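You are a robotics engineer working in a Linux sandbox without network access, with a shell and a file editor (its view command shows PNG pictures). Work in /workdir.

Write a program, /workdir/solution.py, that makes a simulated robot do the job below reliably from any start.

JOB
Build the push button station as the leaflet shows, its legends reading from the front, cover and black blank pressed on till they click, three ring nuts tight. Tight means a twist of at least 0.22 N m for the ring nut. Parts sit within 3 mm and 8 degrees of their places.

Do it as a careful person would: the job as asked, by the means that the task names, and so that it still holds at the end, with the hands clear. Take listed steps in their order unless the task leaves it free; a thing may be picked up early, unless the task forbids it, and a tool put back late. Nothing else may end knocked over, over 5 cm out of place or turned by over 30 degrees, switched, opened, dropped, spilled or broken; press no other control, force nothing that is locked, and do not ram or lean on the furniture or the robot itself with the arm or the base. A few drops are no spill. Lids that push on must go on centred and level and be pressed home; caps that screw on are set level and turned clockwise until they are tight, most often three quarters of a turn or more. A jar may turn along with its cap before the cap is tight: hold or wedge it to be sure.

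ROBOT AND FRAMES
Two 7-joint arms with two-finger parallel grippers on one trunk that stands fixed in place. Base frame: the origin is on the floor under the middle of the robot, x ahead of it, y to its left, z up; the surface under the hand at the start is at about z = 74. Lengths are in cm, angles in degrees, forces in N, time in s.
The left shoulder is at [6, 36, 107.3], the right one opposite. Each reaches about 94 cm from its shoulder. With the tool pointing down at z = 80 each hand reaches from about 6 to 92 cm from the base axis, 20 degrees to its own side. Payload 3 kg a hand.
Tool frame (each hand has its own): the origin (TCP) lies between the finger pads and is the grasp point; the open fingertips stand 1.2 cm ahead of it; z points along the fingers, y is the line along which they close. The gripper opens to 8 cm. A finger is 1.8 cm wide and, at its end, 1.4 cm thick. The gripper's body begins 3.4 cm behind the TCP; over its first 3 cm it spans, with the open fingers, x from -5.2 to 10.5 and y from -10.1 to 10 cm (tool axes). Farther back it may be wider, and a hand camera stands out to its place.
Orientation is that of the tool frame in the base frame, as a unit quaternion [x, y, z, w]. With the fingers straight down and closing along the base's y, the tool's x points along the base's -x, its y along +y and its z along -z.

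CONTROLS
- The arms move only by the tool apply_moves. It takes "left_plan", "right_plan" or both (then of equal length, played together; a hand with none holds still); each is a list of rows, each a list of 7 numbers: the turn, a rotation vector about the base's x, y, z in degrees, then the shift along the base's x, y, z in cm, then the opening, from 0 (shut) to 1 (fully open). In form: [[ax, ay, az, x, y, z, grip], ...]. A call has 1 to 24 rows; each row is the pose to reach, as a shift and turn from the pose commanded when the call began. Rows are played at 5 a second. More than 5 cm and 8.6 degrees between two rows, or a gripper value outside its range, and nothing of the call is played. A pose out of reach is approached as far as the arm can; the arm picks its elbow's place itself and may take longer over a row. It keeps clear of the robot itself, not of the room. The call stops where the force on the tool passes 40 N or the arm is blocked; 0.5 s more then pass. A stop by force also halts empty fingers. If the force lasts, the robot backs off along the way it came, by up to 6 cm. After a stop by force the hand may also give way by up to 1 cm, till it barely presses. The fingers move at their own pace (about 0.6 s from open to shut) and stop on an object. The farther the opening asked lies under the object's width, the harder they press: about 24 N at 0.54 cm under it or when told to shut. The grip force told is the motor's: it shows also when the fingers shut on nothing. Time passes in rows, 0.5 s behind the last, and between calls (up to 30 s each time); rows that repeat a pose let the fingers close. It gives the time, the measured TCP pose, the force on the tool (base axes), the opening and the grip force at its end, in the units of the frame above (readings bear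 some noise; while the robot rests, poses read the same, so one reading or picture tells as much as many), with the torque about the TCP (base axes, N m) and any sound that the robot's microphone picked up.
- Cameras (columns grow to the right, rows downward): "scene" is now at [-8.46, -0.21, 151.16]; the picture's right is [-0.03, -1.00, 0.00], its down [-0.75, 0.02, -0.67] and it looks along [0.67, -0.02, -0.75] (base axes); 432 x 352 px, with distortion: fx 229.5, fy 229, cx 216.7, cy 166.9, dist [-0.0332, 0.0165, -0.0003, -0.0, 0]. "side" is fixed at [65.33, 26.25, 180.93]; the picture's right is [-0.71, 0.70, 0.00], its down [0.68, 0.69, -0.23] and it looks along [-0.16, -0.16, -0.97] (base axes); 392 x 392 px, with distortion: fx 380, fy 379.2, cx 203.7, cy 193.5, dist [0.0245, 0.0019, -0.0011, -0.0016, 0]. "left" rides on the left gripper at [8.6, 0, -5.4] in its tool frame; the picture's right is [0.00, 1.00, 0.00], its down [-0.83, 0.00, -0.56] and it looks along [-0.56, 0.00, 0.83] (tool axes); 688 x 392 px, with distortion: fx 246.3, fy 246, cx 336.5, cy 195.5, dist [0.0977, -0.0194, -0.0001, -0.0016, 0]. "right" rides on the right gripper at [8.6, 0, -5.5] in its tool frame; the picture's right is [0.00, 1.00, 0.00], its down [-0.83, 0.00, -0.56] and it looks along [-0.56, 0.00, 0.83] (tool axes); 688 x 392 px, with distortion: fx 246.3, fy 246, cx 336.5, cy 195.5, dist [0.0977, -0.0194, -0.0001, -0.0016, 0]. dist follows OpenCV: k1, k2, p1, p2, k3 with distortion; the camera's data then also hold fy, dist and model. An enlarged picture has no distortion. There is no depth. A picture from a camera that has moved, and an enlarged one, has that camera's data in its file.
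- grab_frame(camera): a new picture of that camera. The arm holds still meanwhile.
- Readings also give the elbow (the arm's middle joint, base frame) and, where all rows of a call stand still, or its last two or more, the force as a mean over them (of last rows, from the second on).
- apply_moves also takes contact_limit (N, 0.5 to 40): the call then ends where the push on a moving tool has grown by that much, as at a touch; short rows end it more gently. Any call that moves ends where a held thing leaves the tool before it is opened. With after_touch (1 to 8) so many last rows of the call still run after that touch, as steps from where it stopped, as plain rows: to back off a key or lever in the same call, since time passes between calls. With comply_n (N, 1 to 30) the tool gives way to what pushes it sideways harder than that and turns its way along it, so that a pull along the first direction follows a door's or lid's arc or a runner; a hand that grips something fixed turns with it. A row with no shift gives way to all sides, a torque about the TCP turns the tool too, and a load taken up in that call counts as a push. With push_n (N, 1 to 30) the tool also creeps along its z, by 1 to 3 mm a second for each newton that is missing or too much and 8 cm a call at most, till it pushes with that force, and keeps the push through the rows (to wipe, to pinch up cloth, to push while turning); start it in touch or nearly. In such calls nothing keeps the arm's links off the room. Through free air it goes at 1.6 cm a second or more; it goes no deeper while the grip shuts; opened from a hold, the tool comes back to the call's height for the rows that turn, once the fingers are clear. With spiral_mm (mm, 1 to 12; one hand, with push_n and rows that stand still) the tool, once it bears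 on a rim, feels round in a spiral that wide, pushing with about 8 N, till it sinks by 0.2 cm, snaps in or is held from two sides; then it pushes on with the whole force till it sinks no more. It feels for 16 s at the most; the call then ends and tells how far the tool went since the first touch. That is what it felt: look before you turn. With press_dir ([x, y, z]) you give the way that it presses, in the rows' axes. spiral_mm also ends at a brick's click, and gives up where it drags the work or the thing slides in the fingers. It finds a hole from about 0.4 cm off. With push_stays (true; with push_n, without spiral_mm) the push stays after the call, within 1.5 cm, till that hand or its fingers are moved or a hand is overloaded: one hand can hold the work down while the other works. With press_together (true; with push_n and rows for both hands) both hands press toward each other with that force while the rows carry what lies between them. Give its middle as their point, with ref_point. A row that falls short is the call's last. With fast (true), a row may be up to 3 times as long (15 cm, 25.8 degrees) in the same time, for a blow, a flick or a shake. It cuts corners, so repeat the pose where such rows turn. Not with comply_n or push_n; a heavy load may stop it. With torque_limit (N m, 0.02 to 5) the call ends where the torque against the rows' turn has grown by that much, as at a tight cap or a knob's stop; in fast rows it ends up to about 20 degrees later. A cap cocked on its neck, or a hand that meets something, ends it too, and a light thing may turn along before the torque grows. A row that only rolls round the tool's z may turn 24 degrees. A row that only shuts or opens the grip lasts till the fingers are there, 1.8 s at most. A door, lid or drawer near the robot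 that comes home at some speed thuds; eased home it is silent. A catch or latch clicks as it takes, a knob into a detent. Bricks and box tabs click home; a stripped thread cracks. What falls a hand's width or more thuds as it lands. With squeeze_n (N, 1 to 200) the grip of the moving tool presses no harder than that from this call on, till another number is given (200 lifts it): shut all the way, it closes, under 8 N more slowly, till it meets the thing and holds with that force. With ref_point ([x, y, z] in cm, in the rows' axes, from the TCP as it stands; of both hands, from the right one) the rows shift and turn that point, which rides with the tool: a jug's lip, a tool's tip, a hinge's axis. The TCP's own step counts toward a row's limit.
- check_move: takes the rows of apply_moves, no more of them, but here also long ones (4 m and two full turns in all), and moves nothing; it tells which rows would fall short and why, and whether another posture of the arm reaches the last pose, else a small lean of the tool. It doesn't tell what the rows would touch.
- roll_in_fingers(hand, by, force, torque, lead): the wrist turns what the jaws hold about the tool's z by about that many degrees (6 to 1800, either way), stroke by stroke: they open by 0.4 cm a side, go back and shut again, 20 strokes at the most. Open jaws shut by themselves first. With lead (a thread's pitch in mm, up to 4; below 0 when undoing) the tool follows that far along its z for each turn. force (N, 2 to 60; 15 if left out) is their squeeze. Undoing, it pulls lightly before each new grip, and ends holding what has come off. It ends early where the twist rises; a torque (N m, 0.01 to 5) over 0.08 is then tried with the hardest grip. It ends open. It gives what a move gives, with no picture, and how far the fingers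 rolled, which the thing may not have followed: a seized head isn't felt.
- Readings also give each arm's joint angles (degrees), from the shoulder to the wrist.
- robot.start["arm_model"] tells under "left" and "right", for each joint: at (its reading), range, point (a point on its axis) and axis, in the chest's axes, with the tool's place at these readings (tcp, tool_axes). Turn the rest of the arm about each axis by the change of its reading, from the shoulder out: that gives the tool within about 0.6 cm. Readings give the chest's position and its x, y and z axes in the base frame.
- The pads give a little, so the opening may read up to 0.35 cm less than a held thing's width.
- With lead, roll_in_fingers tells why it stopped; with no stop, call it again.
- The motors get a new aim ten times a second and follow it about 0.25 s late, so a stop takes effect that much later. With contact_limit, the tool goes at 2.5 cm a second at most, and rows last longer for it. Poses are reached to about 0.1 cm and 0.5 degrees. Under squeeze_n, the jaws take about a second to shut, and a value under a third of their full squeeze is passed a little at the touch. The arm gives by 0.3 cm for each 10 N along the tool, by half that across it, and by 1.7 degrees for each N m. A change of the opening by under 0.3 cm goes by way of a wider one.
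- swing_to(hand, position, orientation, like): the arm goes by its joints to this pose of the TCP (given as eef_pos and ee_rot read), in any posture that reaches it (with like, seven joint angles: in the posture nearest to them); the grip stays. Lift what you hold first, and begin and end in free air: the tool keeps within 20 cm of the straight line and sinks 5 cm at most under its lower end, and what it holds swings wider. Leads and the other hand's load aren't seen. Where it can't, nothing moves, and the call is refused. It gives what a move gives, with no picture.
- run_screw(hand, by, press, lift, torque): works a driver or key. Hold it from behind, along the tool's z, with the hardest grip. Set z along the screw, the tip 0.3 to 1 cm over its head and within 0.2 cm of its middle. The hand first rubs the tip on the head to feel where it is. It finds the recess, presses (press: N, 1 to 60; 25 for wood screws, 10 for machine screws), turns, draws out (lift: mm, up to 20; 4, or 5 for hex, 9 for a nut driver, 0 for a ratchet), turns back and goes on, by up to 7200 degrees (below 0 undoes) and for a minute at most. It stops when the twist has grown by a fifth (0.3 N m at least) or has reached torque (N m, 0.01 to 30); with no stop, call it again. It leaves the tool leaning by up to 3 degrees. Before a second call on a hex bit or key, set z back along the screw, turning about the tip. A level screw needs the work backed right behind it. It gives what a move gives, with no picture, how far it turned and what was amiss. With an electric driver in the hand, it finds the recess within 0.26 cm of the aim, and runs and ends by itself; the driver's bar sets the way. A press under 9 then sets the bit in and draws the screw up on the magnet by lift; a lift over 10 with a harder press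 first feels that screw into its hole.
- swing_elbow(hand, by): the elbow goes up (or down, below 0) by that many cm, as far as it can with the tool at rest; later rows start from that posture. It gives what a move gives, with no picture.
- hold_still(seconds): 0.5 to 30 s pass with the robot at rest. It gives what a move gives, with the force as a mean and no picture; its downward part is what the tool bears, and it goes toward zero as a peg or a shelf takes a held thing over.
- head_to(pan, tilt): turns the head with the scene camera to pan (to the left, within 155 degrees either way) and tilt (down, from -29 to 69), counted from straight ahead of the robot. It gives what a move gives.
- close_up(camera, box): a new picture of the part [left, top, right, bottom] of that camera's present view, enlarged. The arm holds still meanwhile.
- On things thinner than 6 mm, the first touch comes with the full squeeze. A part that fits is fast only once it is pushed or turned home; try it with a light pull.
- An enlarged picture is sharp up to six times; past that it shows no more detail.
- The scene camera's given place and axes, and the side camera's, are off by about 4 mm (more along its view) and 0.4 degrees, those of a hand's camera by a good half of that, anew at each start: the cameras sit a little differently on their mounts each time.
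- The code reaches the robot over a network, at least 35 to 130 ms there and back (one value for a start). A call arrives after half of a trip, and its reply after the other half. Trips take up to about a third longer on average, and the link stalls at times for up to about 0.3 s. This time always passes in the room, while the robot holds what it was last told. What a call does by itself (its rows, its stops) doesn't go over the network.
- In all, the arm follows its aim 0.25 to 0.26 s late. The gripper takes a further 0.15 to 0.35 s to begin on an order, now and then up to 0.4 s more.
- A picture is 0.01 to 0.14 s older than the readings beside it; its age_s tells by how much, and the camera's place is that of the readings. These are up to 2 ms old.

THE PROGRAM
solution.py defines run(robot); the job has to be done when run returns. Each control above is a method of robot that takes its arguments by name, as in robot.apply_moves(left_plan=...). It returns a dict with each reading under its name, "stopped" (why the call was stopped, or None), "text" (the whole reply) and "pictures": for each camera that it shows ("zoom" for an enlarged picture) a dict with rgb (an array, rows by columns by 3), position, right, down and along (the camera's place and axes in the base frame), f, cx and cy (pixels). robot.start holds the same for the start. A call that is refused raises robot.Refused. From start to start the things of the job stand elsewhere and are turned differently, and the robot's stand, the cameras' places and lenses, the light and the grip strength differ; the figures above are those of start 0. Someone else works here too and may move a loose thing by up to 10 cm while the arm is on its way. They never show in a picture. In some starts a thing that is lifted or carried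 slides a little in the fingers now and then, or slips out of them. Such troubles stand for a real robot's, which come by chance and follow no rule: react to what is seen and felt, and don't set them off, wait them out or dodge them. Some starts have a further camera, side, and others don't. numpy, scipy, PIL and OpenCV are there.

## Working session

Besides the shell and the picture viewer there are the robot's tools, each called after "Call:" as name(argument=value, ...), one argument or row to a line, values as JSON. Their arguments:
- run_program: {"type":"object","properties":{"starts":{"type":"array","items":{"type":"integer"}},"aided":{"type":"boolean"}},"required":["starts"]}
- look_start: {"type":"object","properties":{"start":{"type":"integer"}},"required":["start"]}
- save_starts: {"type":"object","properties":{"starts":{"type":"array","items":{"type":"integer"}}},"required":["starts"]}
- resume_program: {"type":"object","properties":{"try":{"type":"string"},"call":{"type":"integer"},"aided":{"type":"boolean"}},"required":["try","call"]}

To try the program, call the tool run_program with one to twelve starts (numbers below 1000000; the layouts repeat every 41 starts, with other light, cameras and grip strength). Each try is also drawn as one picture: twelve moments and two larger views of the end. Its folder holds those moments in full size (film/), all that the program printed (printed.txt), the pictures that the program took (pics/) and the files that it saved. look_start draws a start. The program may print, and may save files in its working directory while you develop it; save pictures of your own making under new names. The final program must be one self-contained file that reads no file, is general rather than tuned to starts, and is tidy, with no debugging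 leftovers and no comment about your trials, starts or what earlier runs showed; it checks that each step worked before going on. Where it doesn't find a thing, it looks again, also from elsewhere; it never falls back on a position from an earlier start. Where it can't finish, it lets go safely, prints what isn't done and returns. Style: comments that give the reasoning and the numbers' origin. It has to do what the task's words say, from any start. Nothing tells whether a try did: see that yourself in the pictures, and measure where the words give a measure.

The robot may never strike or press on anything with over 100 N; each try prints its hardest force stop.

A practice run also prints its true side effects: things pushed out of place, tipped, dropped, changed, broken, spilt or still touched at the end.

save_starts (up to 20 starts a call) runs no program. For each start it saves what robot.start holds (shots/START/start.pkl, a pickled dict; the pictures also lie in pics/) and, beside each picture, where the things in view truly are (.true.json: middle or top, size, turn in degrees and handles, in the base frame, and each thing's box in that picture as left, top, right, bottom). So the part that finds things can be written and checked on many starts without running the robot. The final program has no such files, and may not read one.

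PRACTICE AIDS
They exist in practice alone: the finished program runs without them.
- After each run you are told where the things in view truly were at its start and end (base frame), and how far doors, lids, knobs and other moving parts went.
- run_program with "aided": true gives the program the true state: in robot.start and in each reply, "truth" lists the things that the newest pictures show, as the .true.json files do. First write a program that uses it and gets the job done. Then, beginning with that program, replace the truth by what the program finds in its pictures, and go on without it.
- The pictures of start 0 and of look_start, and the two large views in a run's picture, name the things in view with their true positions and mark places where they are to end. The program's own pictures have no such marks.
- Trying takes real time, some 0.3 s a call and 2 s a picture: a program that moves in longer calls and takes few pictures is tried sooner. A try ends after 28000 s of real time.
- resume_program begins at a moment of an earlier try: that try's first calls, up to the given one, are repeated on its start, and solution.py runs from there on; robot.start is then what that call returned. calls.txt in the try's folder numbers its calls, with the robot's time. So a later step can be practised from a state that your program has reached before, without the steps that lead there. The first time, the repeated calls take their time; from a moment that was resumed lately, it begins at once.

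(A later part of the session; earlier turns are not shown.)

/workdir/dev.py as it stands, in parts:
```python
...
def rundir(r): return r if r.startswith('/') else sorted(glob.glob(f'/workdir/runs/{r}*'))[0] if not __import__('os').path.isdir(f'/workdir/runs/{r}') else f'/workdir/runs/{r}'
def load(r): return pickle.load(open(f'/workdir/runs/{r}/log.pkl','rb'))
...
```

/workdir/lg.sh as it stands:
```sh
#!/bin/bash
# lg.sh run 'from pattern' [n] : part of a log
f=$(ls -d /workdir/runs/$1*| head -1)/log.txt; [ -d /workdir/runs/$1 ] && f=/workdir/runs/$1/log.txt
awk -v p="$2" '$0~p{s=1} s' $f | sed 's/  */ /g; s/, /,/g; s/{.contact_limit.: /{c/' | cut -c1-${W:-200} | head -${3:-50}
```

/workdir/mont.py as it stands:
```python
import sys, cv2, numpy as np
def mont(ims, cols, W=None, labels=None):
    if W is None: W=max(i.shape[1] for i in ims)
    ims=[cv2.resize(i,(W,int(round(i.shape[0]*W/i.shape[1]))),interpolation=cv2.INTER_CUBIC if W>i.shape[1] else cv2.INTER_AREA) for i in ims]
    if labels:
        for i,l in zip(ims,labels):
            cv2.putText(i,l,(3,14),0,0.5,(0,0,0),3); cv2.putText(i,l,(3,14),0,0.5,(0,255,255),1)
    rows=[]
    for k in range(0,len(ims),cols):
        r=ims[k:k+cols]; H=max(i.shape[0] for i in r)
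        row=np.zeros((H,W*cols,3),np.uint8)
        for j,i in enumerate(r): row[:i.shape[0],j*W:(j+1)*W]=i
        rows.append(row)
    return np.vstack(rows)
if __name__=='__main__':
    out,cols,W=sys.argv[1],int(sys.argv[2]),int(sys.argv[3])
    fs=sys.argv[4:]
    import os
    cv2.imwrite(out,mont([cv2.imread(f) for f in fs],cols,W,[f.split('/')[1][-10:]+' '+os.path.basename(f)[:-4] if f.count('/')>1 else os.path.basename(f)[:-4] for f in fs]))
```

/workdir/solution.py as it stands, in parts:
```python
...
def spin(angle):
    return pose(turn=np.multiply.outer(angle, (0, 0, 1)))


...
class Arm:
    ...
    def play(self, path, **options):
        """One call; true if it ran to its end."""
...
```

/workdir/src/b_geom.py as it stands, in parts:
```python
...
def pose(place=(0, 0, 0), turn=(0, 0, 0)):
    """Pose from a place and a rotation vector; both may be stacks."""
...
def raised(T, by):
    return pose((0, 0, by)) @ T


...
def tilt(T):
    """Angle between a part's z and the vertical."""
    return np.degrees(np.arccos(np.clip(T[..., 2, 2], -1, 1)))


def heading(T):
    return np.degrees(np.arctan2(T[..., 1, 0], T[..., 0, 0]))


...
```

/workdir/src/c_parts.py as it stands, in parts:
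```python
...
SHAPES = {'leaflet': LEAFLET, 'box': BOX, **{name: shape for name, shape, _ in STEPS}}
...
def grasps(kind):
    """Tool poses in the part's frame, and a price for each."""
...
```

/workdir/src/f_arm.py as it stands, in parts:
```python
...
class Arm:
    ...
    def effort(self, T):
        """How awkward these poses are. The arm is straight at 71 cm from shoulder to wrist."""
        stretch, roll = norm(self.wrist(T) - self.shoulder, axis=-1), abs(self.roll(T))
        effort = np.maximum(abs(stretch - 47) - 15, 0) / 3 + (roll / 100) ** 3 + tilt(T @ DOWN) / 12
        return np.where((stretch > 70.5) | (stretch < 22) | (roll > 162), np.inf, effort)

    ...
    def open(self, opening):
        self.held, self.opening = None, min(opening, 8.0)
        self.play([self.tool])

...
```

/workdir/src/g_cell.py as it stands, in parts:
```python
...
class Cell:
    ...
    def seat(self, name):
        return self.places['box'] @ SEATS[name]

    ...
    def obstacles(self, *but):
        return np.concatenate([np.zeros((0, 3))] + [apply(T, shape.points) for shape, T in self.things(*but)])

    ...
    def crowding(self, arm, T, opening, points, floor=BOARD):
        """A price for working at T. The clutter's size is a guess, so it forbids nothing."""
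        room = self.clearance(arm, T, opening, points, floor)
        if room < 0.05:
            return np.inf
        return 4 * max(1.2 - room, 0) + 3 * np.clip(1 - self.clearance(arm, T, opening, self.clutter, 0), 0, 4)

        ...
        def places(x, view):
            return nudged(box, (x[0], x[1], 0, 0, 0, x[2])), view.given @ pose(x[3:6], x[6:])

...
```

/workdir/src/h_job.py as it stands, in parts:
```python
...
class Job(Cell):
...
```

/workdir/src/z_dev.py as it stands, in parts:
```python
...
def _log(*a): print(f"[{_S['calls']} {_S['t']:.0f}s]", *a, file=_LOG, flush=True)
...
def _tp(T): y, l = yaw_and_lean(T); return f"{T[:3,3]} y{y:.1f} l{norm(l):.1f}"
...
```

```bash
cd /workdir; ./lg.sh 019_start4 'INSERT cover' 26; echo; ./lg.sh 019_start3 'FIT red nut' 40
```

```text
[115 177s] INSERT cover (wall 169)
[116 180s] travel.move l 11 [45.87 1.99 87.02] y-89.8 l0.4 F [-0.2,-0.1,-2.9] Tz -0.02 w 5.59 J [50,15,-10,132,5,33,-53] 
[117 180s] picture v27 tool differs [-0.07 0. 0.03] 0.02
[117 180s] fit#50 best_fit cover v[27] q0.68 d[-0.1 0.04 -0.05] r[-0. -0. -0.01] -> [45.83 1.91 85.33] h-0.1 t0.0 err [-0.07 -0.09 0.2 ] true y-90.0 t0
[117 180s] fit#51 best_fit cover v[27] q0.70 d[-0.03 0.04 -0.08] r[-0.35 -0.15 -0.01] -> [45.83 1.98 85.37] h-0.1 t0.4 err [-0.07 -0.01 0.24] true y-90.0 t0
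[117 180s] fit#52 see_station station v[27] q0.62 d[ 0.03 -0.05 0.03] r[ 0. -0. -0.43] -> [52.99 2. 74.93] h-0.3 t0.0 err [-0. -0. 0.03] true y-90.0 t0
[118 182s] lower.move l 3 [53. 2.05 86.99] y-89.9 l0.2 F [-0.4,-0.3,-2.4] Tz -0.03 w 5.59 
[119 184s] lower.feel l 11 {c4} [53.06 2.15 82.72] y-89.9 l0.2 F [-0.3,-0.1,-1.9] Tz 0.05 w 5.59 
[120 185s] lower.settle l 2 [52.95 2.05 82.68] y-89.9 l0.2 F [-0.1,0.5,-1.4] Tz -0.02 w 5.59 
[121 186s] lower.settle l 2 [52.97 2.08 82.55] y-90.3 l0.7 F [-0.9,1.1,-1.9] Tz -0.01 w 5.59 
[122 187s] lower.settle l 2 [52.96 2.07 82.62] y-90.3 l0.5 F [0.6,-0.5,-2.0] Tz 0.0 w 5.59 
[123 192s] lower.feel l 23 {c4} [52.97 2.02 80.08] y-90.0 l0.4 F [0.1,-1.0,-2.4] Tz -0.09 w 5.59 STOP row 23 (left hand): contact {'heard': 'snap'}
[124 195s] fit.insert l 10 {'push_n': 22} [52.97 2.02 80.07] y-90.0 l0.2 F [-6.6,3.3,21.3] Tz -0.15 w 5.59 
[125 197s] let_go.open l 1 [52.97 2.02 80.07] y-90.0 l0.2 F [0.0,-0.1,0.4] Tz 0.01 w 6.38 
[126 198s] insert.let_go l 5 [52.96 2.14 82.55] y-90.0 l0.2 F [-0.2,0.0,-0.3] Tz 0.01 w 6.38 
[127 200s] let_go.move l 4 [53.01 2.11 85.6 ] y-90.0 l0.3 F [0.1,0.6,-0.2] Tz 0.0 w 6.38 
[127 200s] CHECK cover left (wall 204)
[128 200s] picture v28 tool differs [-0.08 0.01 0.02] 0.08
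[128 200s] fit#53 see_station station v[28] q0.69 d[-0.09 0.03 0.02] r[0. 0. 0.16] -> [52.91 2.03 74.92] h-0.2 t0.0 err [-0.09 0.03 0.02] true y-90.0 t0
[128 200s] fit#54 best_fit cover v[28] q0.80 d[ 0.06 -0.05 0.06] r[-0.04 0.06 0.08] -> [52.96 1.98 78.36] h-0.3 t0.1 err [-0.04 -0.02 0.23] true y-90.0 t0
[128 200s] fit#55 best_fit cover v[28] q0.80 d[ 0.06 -0.04 0.08] r[0.01 0.17 0.08] -> [52.96 1.99 78.38] h-0.3 t0.2 err [-0.04 -0.01 0.25] true y-90.0 t0
[128 200s] FIT white plate (wall 205)
[128 200s] LOCATE white plate (wall 205)
[129 205s] travel.move l 20 [ 28.95 62.83 105.3 ] y0.1 l0.0 F [0.1,0.3,0.1] Tz 0.0 w 6.38 J [-8,-43,-38,153,-27,66,-26] 
[131 208s] travel.move r 15 [ 41.27 -23.11 87.42] y0.0 l0.0 F [-0.3,-0.1,0.8] Tz 0.03 w 7.98 J [-12,-6,34,161,9,25,14] 
[132 208s] picture v29 tool differs [-0.03 0.01 -0. ] 0.05

[331 565s] FIT red nut (wall 642)
[331 565s] LOCATE red nut (wall 642)
[333 569s] travel.move r 15 [ 52.12 -34.7 86.65] y-0.2 l0.0 F [0.4,0.1,-0.5] Tz 0.0 w 4.53 J [-10,8,12,145,-3,28,4] 
[334 569s] sight#119 white nut v53 [0.42,0.41] [ 55.01 -34.77 74.95] h90.5 t0.1 err [0.01 0.13 0.05] true y-90.0 t0
[334 569s] CHOOSE red nut right (wall 646)
[335 569s] plan right pick [ 55.01 -34.77 76.33] y-44.5 l0.1 place [52.64 -6.1 81.43] y0.3 l0.0 FINAL
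[335 569s] PICK red nut (wall 647)
[336 573s] travel.move r 11 [ 55.05 -34.72 82.75] y-44.4 l0.1 F [0.1,0.3,0.1] Tz -0.01 w 5.03 J [-4,17,5,139,-4,24,48] 
[337 573s] picture v54 tool differs [-0.02 0.01 0. ] 0.07
[337 573s] fit#120 pick white nut v[54] q0.57 d[ 0.04 -0.02 0.04] r[-0.25 0.12 -0.48] -> [ 55.05 -34.79 74.99] h90.0 t0.2 err [0.05 0.11 0.09] true y-90.0 t0
[337 573s] fit#121 best_fit white nut v[53,54] q0.53 d[ 0.08 -0.06 0.01] r[-0. -0. -0.46] -> [ 55.09 -34.83 74.91] h90.1 t0.0 err [0.09 0.07 0.01] true y-90.0 t0
[337 573s] fit#122 best_fit white nut v[53,54] q0.57 d[ 0.05 -0.03 0.02] r[-0.35 -0.03 -0.45] -> [ 55.06 -34.8 74.97] h90.1 t0.2 err [0.06 0.1 0.07] true y-90.0 t0
[338 574s] pick.move r 2 [ 55.08 -34.88 79.8 ] y-44.9 l0.1 F [-0.7,-0.4,-0.6] Tz -0.02 w 5.03 
[339 577s] pick.feel r 9 {c4} [ 55.09 -34.84 76.27] y-44.9 l0.1 F [-0.1,0.0,-0.1] Tz 0.01 w 5.03 
[340 579s] pick.shut r 1 [ 55.07 -34.88 76.25] y-44.9 l0.5 F [-0.6,-0.1,0.4] Tz 0.0 w 3.75 
[341 580s] pick.move r 4 [ 55.02 -34.89 79.33] y-44.9 l0.5 F [0.6,-0.4,-0.2] Tz 0.02 w 3.75 
[341 580s] INSERT red nut (wall 654)
[342 583s] travel.move r 13 [52.79 -6.05 86.64] y0.3 l0.6 F [0.0,0.7,0.8] Tz -0.01 w 0.0 J [12,21,21,125,-13,36,41] STOP row 11 (right hand): the held thing left the tool 
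[342 583s] SETBACK Setback the red nut slipped out of the fingers
[342 583s] FREE_HANDS (wall 656)
[343 584s] free_hands.open r 1 [52.87 -6. 86.64] y0.3 l0.6 F [-0.9,0.1,0.3] Tz 0.02 w 1.01 
[343 584s] FIT red nut (wall 657)
[343 584s] LOCATE red nut (wall 657)
[345 586s] travel.move r 5 [50.02 -6.18 86.59] y-0.1 l0.0 F [0.0,0.5,0.0] Tz -0.02 w 1.01 J [12,18,22,131,-12,33,43] 
[346 586s] picture v55 tool differs [ 0.02 -0.01 -0.01] 0.07
[346 586s] sight#123 white nut v55 [0.44,0.17] [ 53.82 -21.57 74.92] h19.9 t0.2 err [0.02 0.03 0.02] true y-69.0 t0
[346 586s] CHOOSE red nut right (wall 660)
[346 586s] SETBACK Setback found no way to take the red nut
[346 586s] FREE_HANDS (wall 660)
[346 586s] FIT red nut (wall 660)
[346 586s] LOCATE red nut (wall 660)
[346 586s] SURVEY (wall 660)
[347 591s] travel.move r 19 [ 29.1 -62.92 105.31] y-0.1 l0.0 F [0.2,-1.2,0.0] Tz 0.02 w 1.01 J [-26,-36,-22,154,-14,62,-37] 
[353 593s] sight#124 white nut v59 [0.51,0.22,0.22,0.2] [ 53.71 -21.59 74.81] h105.6 t0.5 err [-0.09 0.01 -0.09] true y-69.0 t0
[355 599s] travel.move r 16 [ 50.84 -21.78 86.39] y-0.1 l0.0 F [-0.7,-0.5,-0.3] Tz -0.03 w 1.01 J [4,9,13,143,-4,28,21] 
[356 599s] picture v60 tool differs [0. 0.01 0.02] 0.05
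[356 599s] sight#125 white nut v60 [0.48,0.16] [ 53.74 -21.54 75. ] h112.1 t0.1 err [-0.06 0.06 0.1 ] true y-69.0 t0
[356 599s] CHOOSE red nut right (wall 671)
[356 599s] SETBACK Setback found no way to take the red nut
[356 599s] FREE_HANDS (wall 672)
```

```bash
cd /workdir; cat > dbg.py <<'E'
from dev import *
class Fake:
    Refused=RuntimeError
    def __init__(s,n): s.start=pickle.load(open(f'/workdir/shots/{n%41}/start.pkl','rb'))
    def check_move(s,**k): return {}
def job_at(run,call,n):
    j=Job(Fake(n)); st=pickle.load(open(f'{rundir(run)}/state{call}.pkl','rb')); st.pop('arms'); j.__dict__.update(st); j.park=lambda a:None
    return j
E
cat > tmp/t.py <<'E'
from dbg import *
for run,call,n,name,T in (('019_start1',135,1,'white plate',pose((39.03,-28.04,75.86))),('019_start3',343,3,'red nut',pose((53.82,-21.57,74.92),(0,0,20)))):
    j=job_at(run,call,n); j.places[name]=T
    for k,v in j.places.items(): print(k,v[:3,3],round(heading(v)),round(tilt(v)))
    holds,pr=grasps(SHAPES[name].kind); pts=j.obstacles(name)
    for a in j.arms:
        print(a.side,a.effort(T@holds),[round(j.crowding(a,T@h,5.6,pts),1) for h in holds])
        print(a.effort(j.seat(name)@holds),[round(j.crowding(a,raised(j.seat(name)@h,.75),5.4,pts),1) for h in holds])
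E
cp tmp/t.py t.py; ./py t.py; grep -h -B4 -A1 'SETBACK.*\(slipped\|finger met\)' runs/01[6-9]*/log.txt | grep -v fit# | sed 's/  */ /g; s/, /,/g' | cut -c1-210
```

```text
leaflet [84.438  4.244 88.133] -13 62
box [47.924 -3.099 74.9  ] 0 0
white plate [ 39.03 -28.04  75.86] 0 0
green plate [ 39.544 -34.276  75.604] 0 1
red plate [ 39.59  -20.528  75.423] 0 1
white nut [ 50.043 -33.981  74.929] -89 0
green nut [ 56.749 -26.84   74.903] 65 1
red nut [ 50.535 -23.376  74.766] 174 0
blank [61.757 18.005 74.788] -67 0
left [1.925 1.053 1.9   1.028] [inf, inf, inf, inf]
[0.511 1.002 0.511 1.002] [np.float64(3.9), np.float64(3.9), np.float64(3.2), np.float64(3.2)]
right [1.843 3.432 1.902 3.491] [inf, inf, inf, inf]
[0.737 0.722 0.737 0.722] [np.float64(3.9), np.float64(3.9), np.float64(3.2), np.float64(3.2)]
leaflet [88.796 -7.783 88.13 ] 4 62
box [53.03  -2.834 74.9  ] 0 0
red nut [ 53.82 -21.57  74.92] 20 0
blank [64.981 16.946 74.859] -64 0
left [3.142 5.728 5.314 2.931 1.881 1.618 1.626 1.957] [inf, inf, inf, inf, inf, inf, inf, inf]
[0.666 2.317   inf 2.611 0.797 0.109 0.001 0.076] [np.float64(2.7), np.float64(1.1), np.float64(1.1), np.float64(1.1), np.float64(2.7), np.float64(1.1), np.float64(1.1), np.float64(1.1)]
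right [0.073 0.    0.112 0.809 2.639   inf 2.29  0.654] [inf, inf, inf, inf, inf, inf, inf, inf]
[0.465 0.035 0.002 0.191 1.08  3.214   inf 1.835] [np.float64(2.7), np.float64(1.1), np.float64(1.1), np.float64(1.1), np.float64(2.7), np.float64(1.1), np.float64(1.1), np.float64(1.1)]
[67 119s] pick.feel r 10 {'contact_limit': 4} [37.5 14.21 79.9 ] y141.7 l0.1 F [-0.5,0.2,0.0] Tz -0.04 w 4.2 
[68 120s] pick.settle r 2 [37.48 14.24 80.04] y141.4 l0.2 F [0.1,-0.6,-0.4] Tz -0.01 w 4.2 
[69 121s] pick.shut r 1 [37.48 14.25 80.05] y141.4 l0.2 F [0.5,0.7,0.0] Tz -0.01 w 2.96 
[70 123s] pick.move r 5 [37.48 14.22 83.06] y141.4 l0.2 F [0.3,-0.5,-0.5] Tz 0.0 w 0.0 
[70 123s] SETBACK Dropped the green operator slipped out of the fingers
[70 123s] FREE_HANDS (wall 103)
[70 123s] PUT_DOWN right (wall 103)
[71 124s] travel.move r 7 [37.45 14.19 83.12] y141.4 l0.3 F [-0.1,-0.8,-0.3] Tz 0.04 w 0.0 STOP stopped in row 1 (right hand): the held thing left the tool; the commanded pose is now the measured one 
[71 124s] SETBACK Dropped the green operator slipped out of the fingers
[72 125s] free_hands.open r 1 [37.48 14.22 83.06] y141.4 l0.2 F [0.3,-0.3,0.4] Tz 0.0 w 0.99 
--
[126 190s] pick.shut l 1 [54.63 25.14 80.01] y-77.3 l0.2 F [-0.2,-0.7,0.2] Tz 0.0 w 2.96 
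[127 191s] pick.move l 5 [54.69 25.17 83.05] y-77.3 l0.2 F [0.0,-0.3,-1.5] Tz -0.01 w 2.96 
[127 191s] PUT_DOWN left (wall 166)
[128 194s] travel.move l 9 [49.08 17.93 83. ] y-89.7 l0.3 F [-0.7,0.2,0.2] Tz 0.0 w 0.02 STOP stopped in row 9 (left hand): the held thing left the tool; the commanded pose is now the measured one 
[128 194s] SETBACK Dropped the red operator slipped out of the fingers
[128 194s] FREE_HANDS (wall 168)
[128 194s] PUT_DOWN left (wall 168)
[129 196s] travel.move l 9 [54.54 25.12 83.15] y-77.4 l0.1 F [0.0,-0.2,-0.7] Tz 0.01 w 0.02 
[129 196s] SETBACK Dropped the red operator slipped out of the fingers
[130 198s] free_hands.open l 1 [54.54 25.12 83.15] y-77.4 l0.1 F [0.4,0.3,0.3] Tz 0.02 w 1.0 
--
[90 148s] pick.move r 2 [38.02 17.13 83.31] y110.8 l0.1 F [-0.6,0.0,-0.8] Tz 0.0 w 4.2 
[91 151s] pick.feel r 9 {'contact_limit': 4} [37.94 17.14 80.24] y110.4 l0.2 F [0.6,-0.1,-0.7] Tz 0.01 w 4.2 
[91 151s] SETBACK Setback a finger met something on the way to the red operator
[91 151s] FREE_HANDS (wall 140)
--
[63 116s] pick.shut l 1 [74.94 19.46 79.2 ] y-87.6 l0.2 F [0.4,0.9,0.6] Tz -0.01 w 2.94 
[64 118s] pick.move l 4 [74.98 19.47 82.15] y-87.6 l0.2 F [-0.9,0.2,-1.1] Tz 0.01 w 2.94 
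[64 118s] INSERT green operator (wall 110)
[65 120s] travel.move l 16 [69.04 14.28 92.5 ] y-88.5 l0.7 F [-2.1,-2.8,1.1] Tz 0.0 w 0.0 J [15,30,5,100,-3,50,-68] STOP row 7 (left hand): the held thing left the tool 
[65 120s] SETBACK Setback the green operator slipped out of the fingers
[65 120s] FREE_HANDS (wall 111)
--
[123 211s] pick.move r 2 [64.81 -2.88 81.08] y90.0 l0.1 F [0.2,0.3,0.0] Tz -0.02 w 6.73 
[124 213s] pick.feel r 9 {'contact_limit': 4} [64.82 -2.88 77.5 ] y90.4 l0.2 F [0.6,-0.2,0.6] Tz 0.0 w 6.73 
[125 215s] pick.shut r 1 [64.82 -2.89 77.48] y90.4 l0.3 F [-0.9,-0.8,0.1] Tz 0.04 w 5.59 
[126 217s] pick.move r 4 [64.84 -2.93 80.41] y90.4 l0.2 F [0.4,0.0,-0.1] Tz 0.0 w 0.02 STOP row 4 (right hand): the held thing left the tool 
[126 217s] SETBACK Setback the cover slipped out of the fingers
[126 217s] FREE_HANDS (wall 193)
--
[340 579s] pick.shut r 1 [ 55.07 -34.88 76.25] y-44.9 l0.5 F [-0.6,-0.1,0.4] Tz 0.0 w 3.75 
[341 580s] pick.move r 4 [ 55.02 -34.89 79.33] y-44.9 l0.5 F [0.6,-0.4,-0.2] Tz 0.02 w 3.75 
[341 580s] INSERT red nut (wall 654)
[342 583s] travel.move r 13 [52.79 -6.05 86.64] y0.3 l0.6 F [0.0,0.7,0.8] Tz -0.01 w 0.0 J [12,21,21,125,-13,36,41] STOP row 11 (right hand): the held thing left the tool 
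[342 583s] SETBACK Setback the red nut slipped out of the fingers
[342 583s] FREE_HANDS (wall 656)
```

```bash
cd /workdir; sed -n '215,220p' runs/019_start4/calls.txt | cut -c1-200; ls runs/019_start4/*.pkl | xargs -n1 basename | tr '\n' ' '; cat > build.py <<'E'
"""build.py [final] | [until=N] [resume=path] [exp=file] [drop=name:rows,...]"""
import sys,glob,pickle
a=dict(x.split('=') if '=' in x else (x,1) for x in sys.argv[1:])
src='\n'.join(open(f).read().rstrip('\n')+'\n' for f in sorted(glob.glob('/workdir/src/[a-y]_*.py')))
if 'final' not in a:
    res=st=None
    if 'resume' in a:
        res=open(a['resume'],'rb').read()
        s=pickle.load(open('/workdir/shots/0/start.pkl','rb'))
        st=pickle.dumps(dict(arm_model=s['arm_model'],pictures={k:{**v,'rgb':v['rgb'][...,:0]} for k,v in s['pictures'].items()}))
    src+=f"\nUNTIL={int(a.get('until',0))}\nDROP={float(a.get('drop',0))}\nRESUME={res!r}\nSTART={st!r}\n"+open('/workdir/src/z_dev.py').read()
    if 'exp' in a: src+='\n'+open(a['exp']).read()
open('/workdir/solution.py','w').write(src)
compile(src,'solution.py','exec'); print(len(src.splitlines()),'lines')
E
cat > tmp/e1.py <<'E'
def _run(robot):
    j=Job(robot); a=j.arms[1]; a.opening=0
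    a.play([a.tool]*6,push_n=5)
    a.play([a.tool]*3)
    def sweep(ang,n,**k):
        T=a.tool; a.play([T@spin(x) for x in np.linspace(0,ang,n+1)[1:]],**k)
    for k in range(3): sweep(60,6,torque_limit=0.1)
    for k in range(3): sweep(-60,6,torque_limit=0.1,comply_n=2)
    for k in range(3): sweep(60,6,torque_limit=0.1,comply_n=2)
    for by in (180,360,360,360):
        r=robot.roll_in_fingers(hand='right',by=by,force=15,torque=0.3,lead=1.5); a.reading=r
        _log('ROLL',_tp(a.tool),a.joints,r['right_wrist_force'],r['stopped'],{k:v for k,v in r.items() if not k.startswith(('left','right','chest','head','text','pictures','truth'))},[ (t['centre'],t['yaw']) for t in r.get('truth',[]) if 'nut' in t['name']])
E
python3 build.py resume=runs/019_start4/state198.pkl exp=tmp/e1.py
```

```text
215 319.6 s apply_moves
216 320.5 s apply_moves
217 322.6 s apply_moves
218 340.3 s apply_moves
219 344.8 s apply_moves
220 347.3 s apply_moves
fits.pkl state105.pkl state128.pkl state153.pkl state173.pkl state198.pkl state268.pkl state293.pkl state323.pkl state33.pkl state353.pkl state383.pkl state59.pkl state80.pkl 1494 lines
```

Call:
resume_program(
  try="019_start4",
  call=217,
  aided=true,
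)

```text
start 4: the program ran to its end; ended at 433 s after 15 calls; force stops 0; side effects: none; picture: runs/020_start4/film.png
truly, at the start (base frame, cm): white button operator middle [41.9, 25.6, 78.3], turned 163.0 degrees; white legend plate middle [44.0, -23.0, 75.9], turned -90.0 degrees; green button operator middle [39.0, 33.7, 78.3], turned -31.0 degrees; green legend plate middle [44.0, -30.0, 75.9], turned -90.0 degrees; red button operator middle [56.4, 25.3, 78.3], turned 151.0 degrees; red legend plate middle [44.0, -16.0, 75.9], turned -90.0 degrees; station cover middle [64.8, 2.0, 76.5], turned -90.0 degrees; ring nut middle [53.8, -15.9, 75.4], turned 14.0 degrees; ring nut middle [60.0, -23.7, 75.4], turned -90.0 degrees; ring nut middle [55.0, -29.9, 75.4], turned -90.0 degrees; black hole blank middle [63.2, 20.1, 75.7], turned -4.0 degrees; station box middle [53.0, 3.0, 76.8], turned -90.0 degrees; green kit board middle [54.0, 2.0, 75.0], turned -90.0 degrees; leaflet middle [88.3, 2.7, 87.3], turned -75.0 degrees
truly, at the end (base frame, cm): white button operator middle [52.6, 11.8, 79.0], turned 178.0 degrees; white legend plate middle [53.2, 11.7, 79.9], turned -90.0 degrees; green button operator middle [52.6, 5.3, 78.9], turned -90.0 degrees; green legend plate middle [53.1, 5.3, 79.9], turned -90.0 degrees; red button operator middle [52.5, -1.2, 78.9], turned 90.0 degrees; red legend plate middle [53.2, -1.2, 79.9], turned -90.0 degrees; station cover middle [53.0, 2.0, 79.1], turned -90.0 degrees; ring nut middle [53.8, -15.9, 75.4], turned 14.0 degrees; ring nut middle [60.0, -23.7, 75.4], turned -90.0 degrees; ring nut middle [52.6, 11.8, 80.6], turned -55.0 degrees; black hole blank middle [63.2, 20.1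, 75.7], turned -4.0 degrees; station box middle [53.0, 3.0, 76.8], turned -90.0 degrees; green kit board middle [54.0, 2.0, 75.0], turned -90.0 degrees; leaflet middle [88.3, 2.7, 87.3], turned -75.0 degrees
t 432.6 wall 147
```

```bash
cd /workdir; W=420 ./lg.sh 020_start4 '.' 30
```

```text
[1 325s] run._run r 6 {'push_n': 5} [52.57 11.68 81.86] y134.5 l0.4 F [0.4,1.5,4.6] Tz 0.01 w 3.75 
[2 326s] run._run r 3 [52.57 11.68 81.86] y134.5 l0.4 F [-0.2,1.1,4.5] Tz 0.02 w 3.75 
[3 328s] _run.sweep r 6 {'torque_limit': 0.1} [52.57 11.69 81.83] y74.6 l0.1 F [-0.7,-0.2,4.5] Tz 0.04 w 3.75 
[4 329s] _run.sweep r 6 {'torque_limit': 0.1} [52.55 11.71 81.82] y14.6 l0.3 F [-2.6,1.6,4.2] Tz 0.05 w 3.74 
[5 331s] _run.sweep r 6 {'torque_limit': 0.1} [52.55 11.74 81.79] y-45.7 l0.3 F [0.1,1.8,3.1] Tz 0.04 w 3.74 
[6 333s] _run.sweep r 6 {'torque_limit': 0.1,'comply_n': 2} [52.56 11.66 81.81] y14.4 l0.0 F [-0.7,1.7,3.0] Tz -0.04 w 3.74 
[7 334s] _run.sweep r 6 {'torque_limit': 0.1,'comply_n': 2} [52.6 11.63 81.83] y74.5 l0.3 F [-1.0,-0.2,4.8] Tz -0.02 w 3.74 
[8 336s] _run.sweep r 6 {'torque_limit': 0.1,'comply_n': 2} [52.62 11.71 81.86] y134.4 l0.2 F [-0.7,1.9,5.4] Tz -0.02 w 3.74 
[9 338s] _run.sweep r 6 {'torque_limit': 0.1,'comply_n': 2} [52.63 11.69 81.84] y74.5 l0.3 F [-1.9,1.3,5.2] Tz 0.04 w 3.74 
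[10 340s] _run.sweep r 6 {'torque_limit': 0.1,'comply_n': 2} [52.57 11.68 81.83] y14.6 l0.6 F [-0.7,1.3,2.9] Tz 0.02 w 3.74 
[11 341s] _run.sweep r 6 {'torque_limit': 0.1,'comply_n': 2} [52.58 11.71 81.81] y-45.6 l0.8 F [0.1,1.5,3.9] Tz 0.01 w 3.74 
[12 359s] ROLL [52.65 11.68 81.73] y-45.5 l0.9 [53. 40.2 -8.2 99.6 9.5 40.3 85.1] [-0.6,-0.1,-0.3] None {'stopped': None,'t': 358.6,'fingers rolled': 180.0,'strokes': 2} [([53.8,-15.9,75.4],14.0),([60.0,-23.7,75.4],-90.0),([52.6,11.8,80.8],-45.0)]
[13 389s] ROLL [52.6 11.78 81.66] y-45.5 l0.6 [53.1 40.4 -8.2 99.5 9.1 40.5 85.4] [-0.1,0.0,-1.0] None {'stopped': None,'t': 388.7,'fingers rolled': 360.0,'strokes': 3} [([53.8,-15.9,75.4],14.0),([60.0,-23.7,75.4],-90.0),([52.6,11.8,80.6],-45.0)]
[14 419s] ROLL [52.61 11.77 81.65] y-45.4 l1.1 [53. 40.3 -8.2 99.7 9.6 40.1 84.9] [-0.9,0.0,0.0] None {'stopped': None,'t': 418.9,'fingers rolled': 360.0,'strokes': 3} [([53.8,-15.9,75.4],14.0),([60.0,-23.7,75.4],-90.0),([52.6,11.8,80.6],-45.0)]
[15 433s] ROLL [52.62 11.75 81.67] y-54.3 l1.1 [54.6 40.3 -9.9 99.9 11. 39.9 92.9] [-0.2,0.5,0.5] the twist at the wrist rose to the torque asked for {'stopped': 'the twist at the wrist rose to the torque asked for','t': 432.6,'fingers rolled': 2.0,'strokes': 2} [([53.8,-15.9,75.4],14.0),([60.0,-23.7,75.4],-90.0),([52.6,11.8,80.6],-55.0)]
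[15 433s] END wall 147
```

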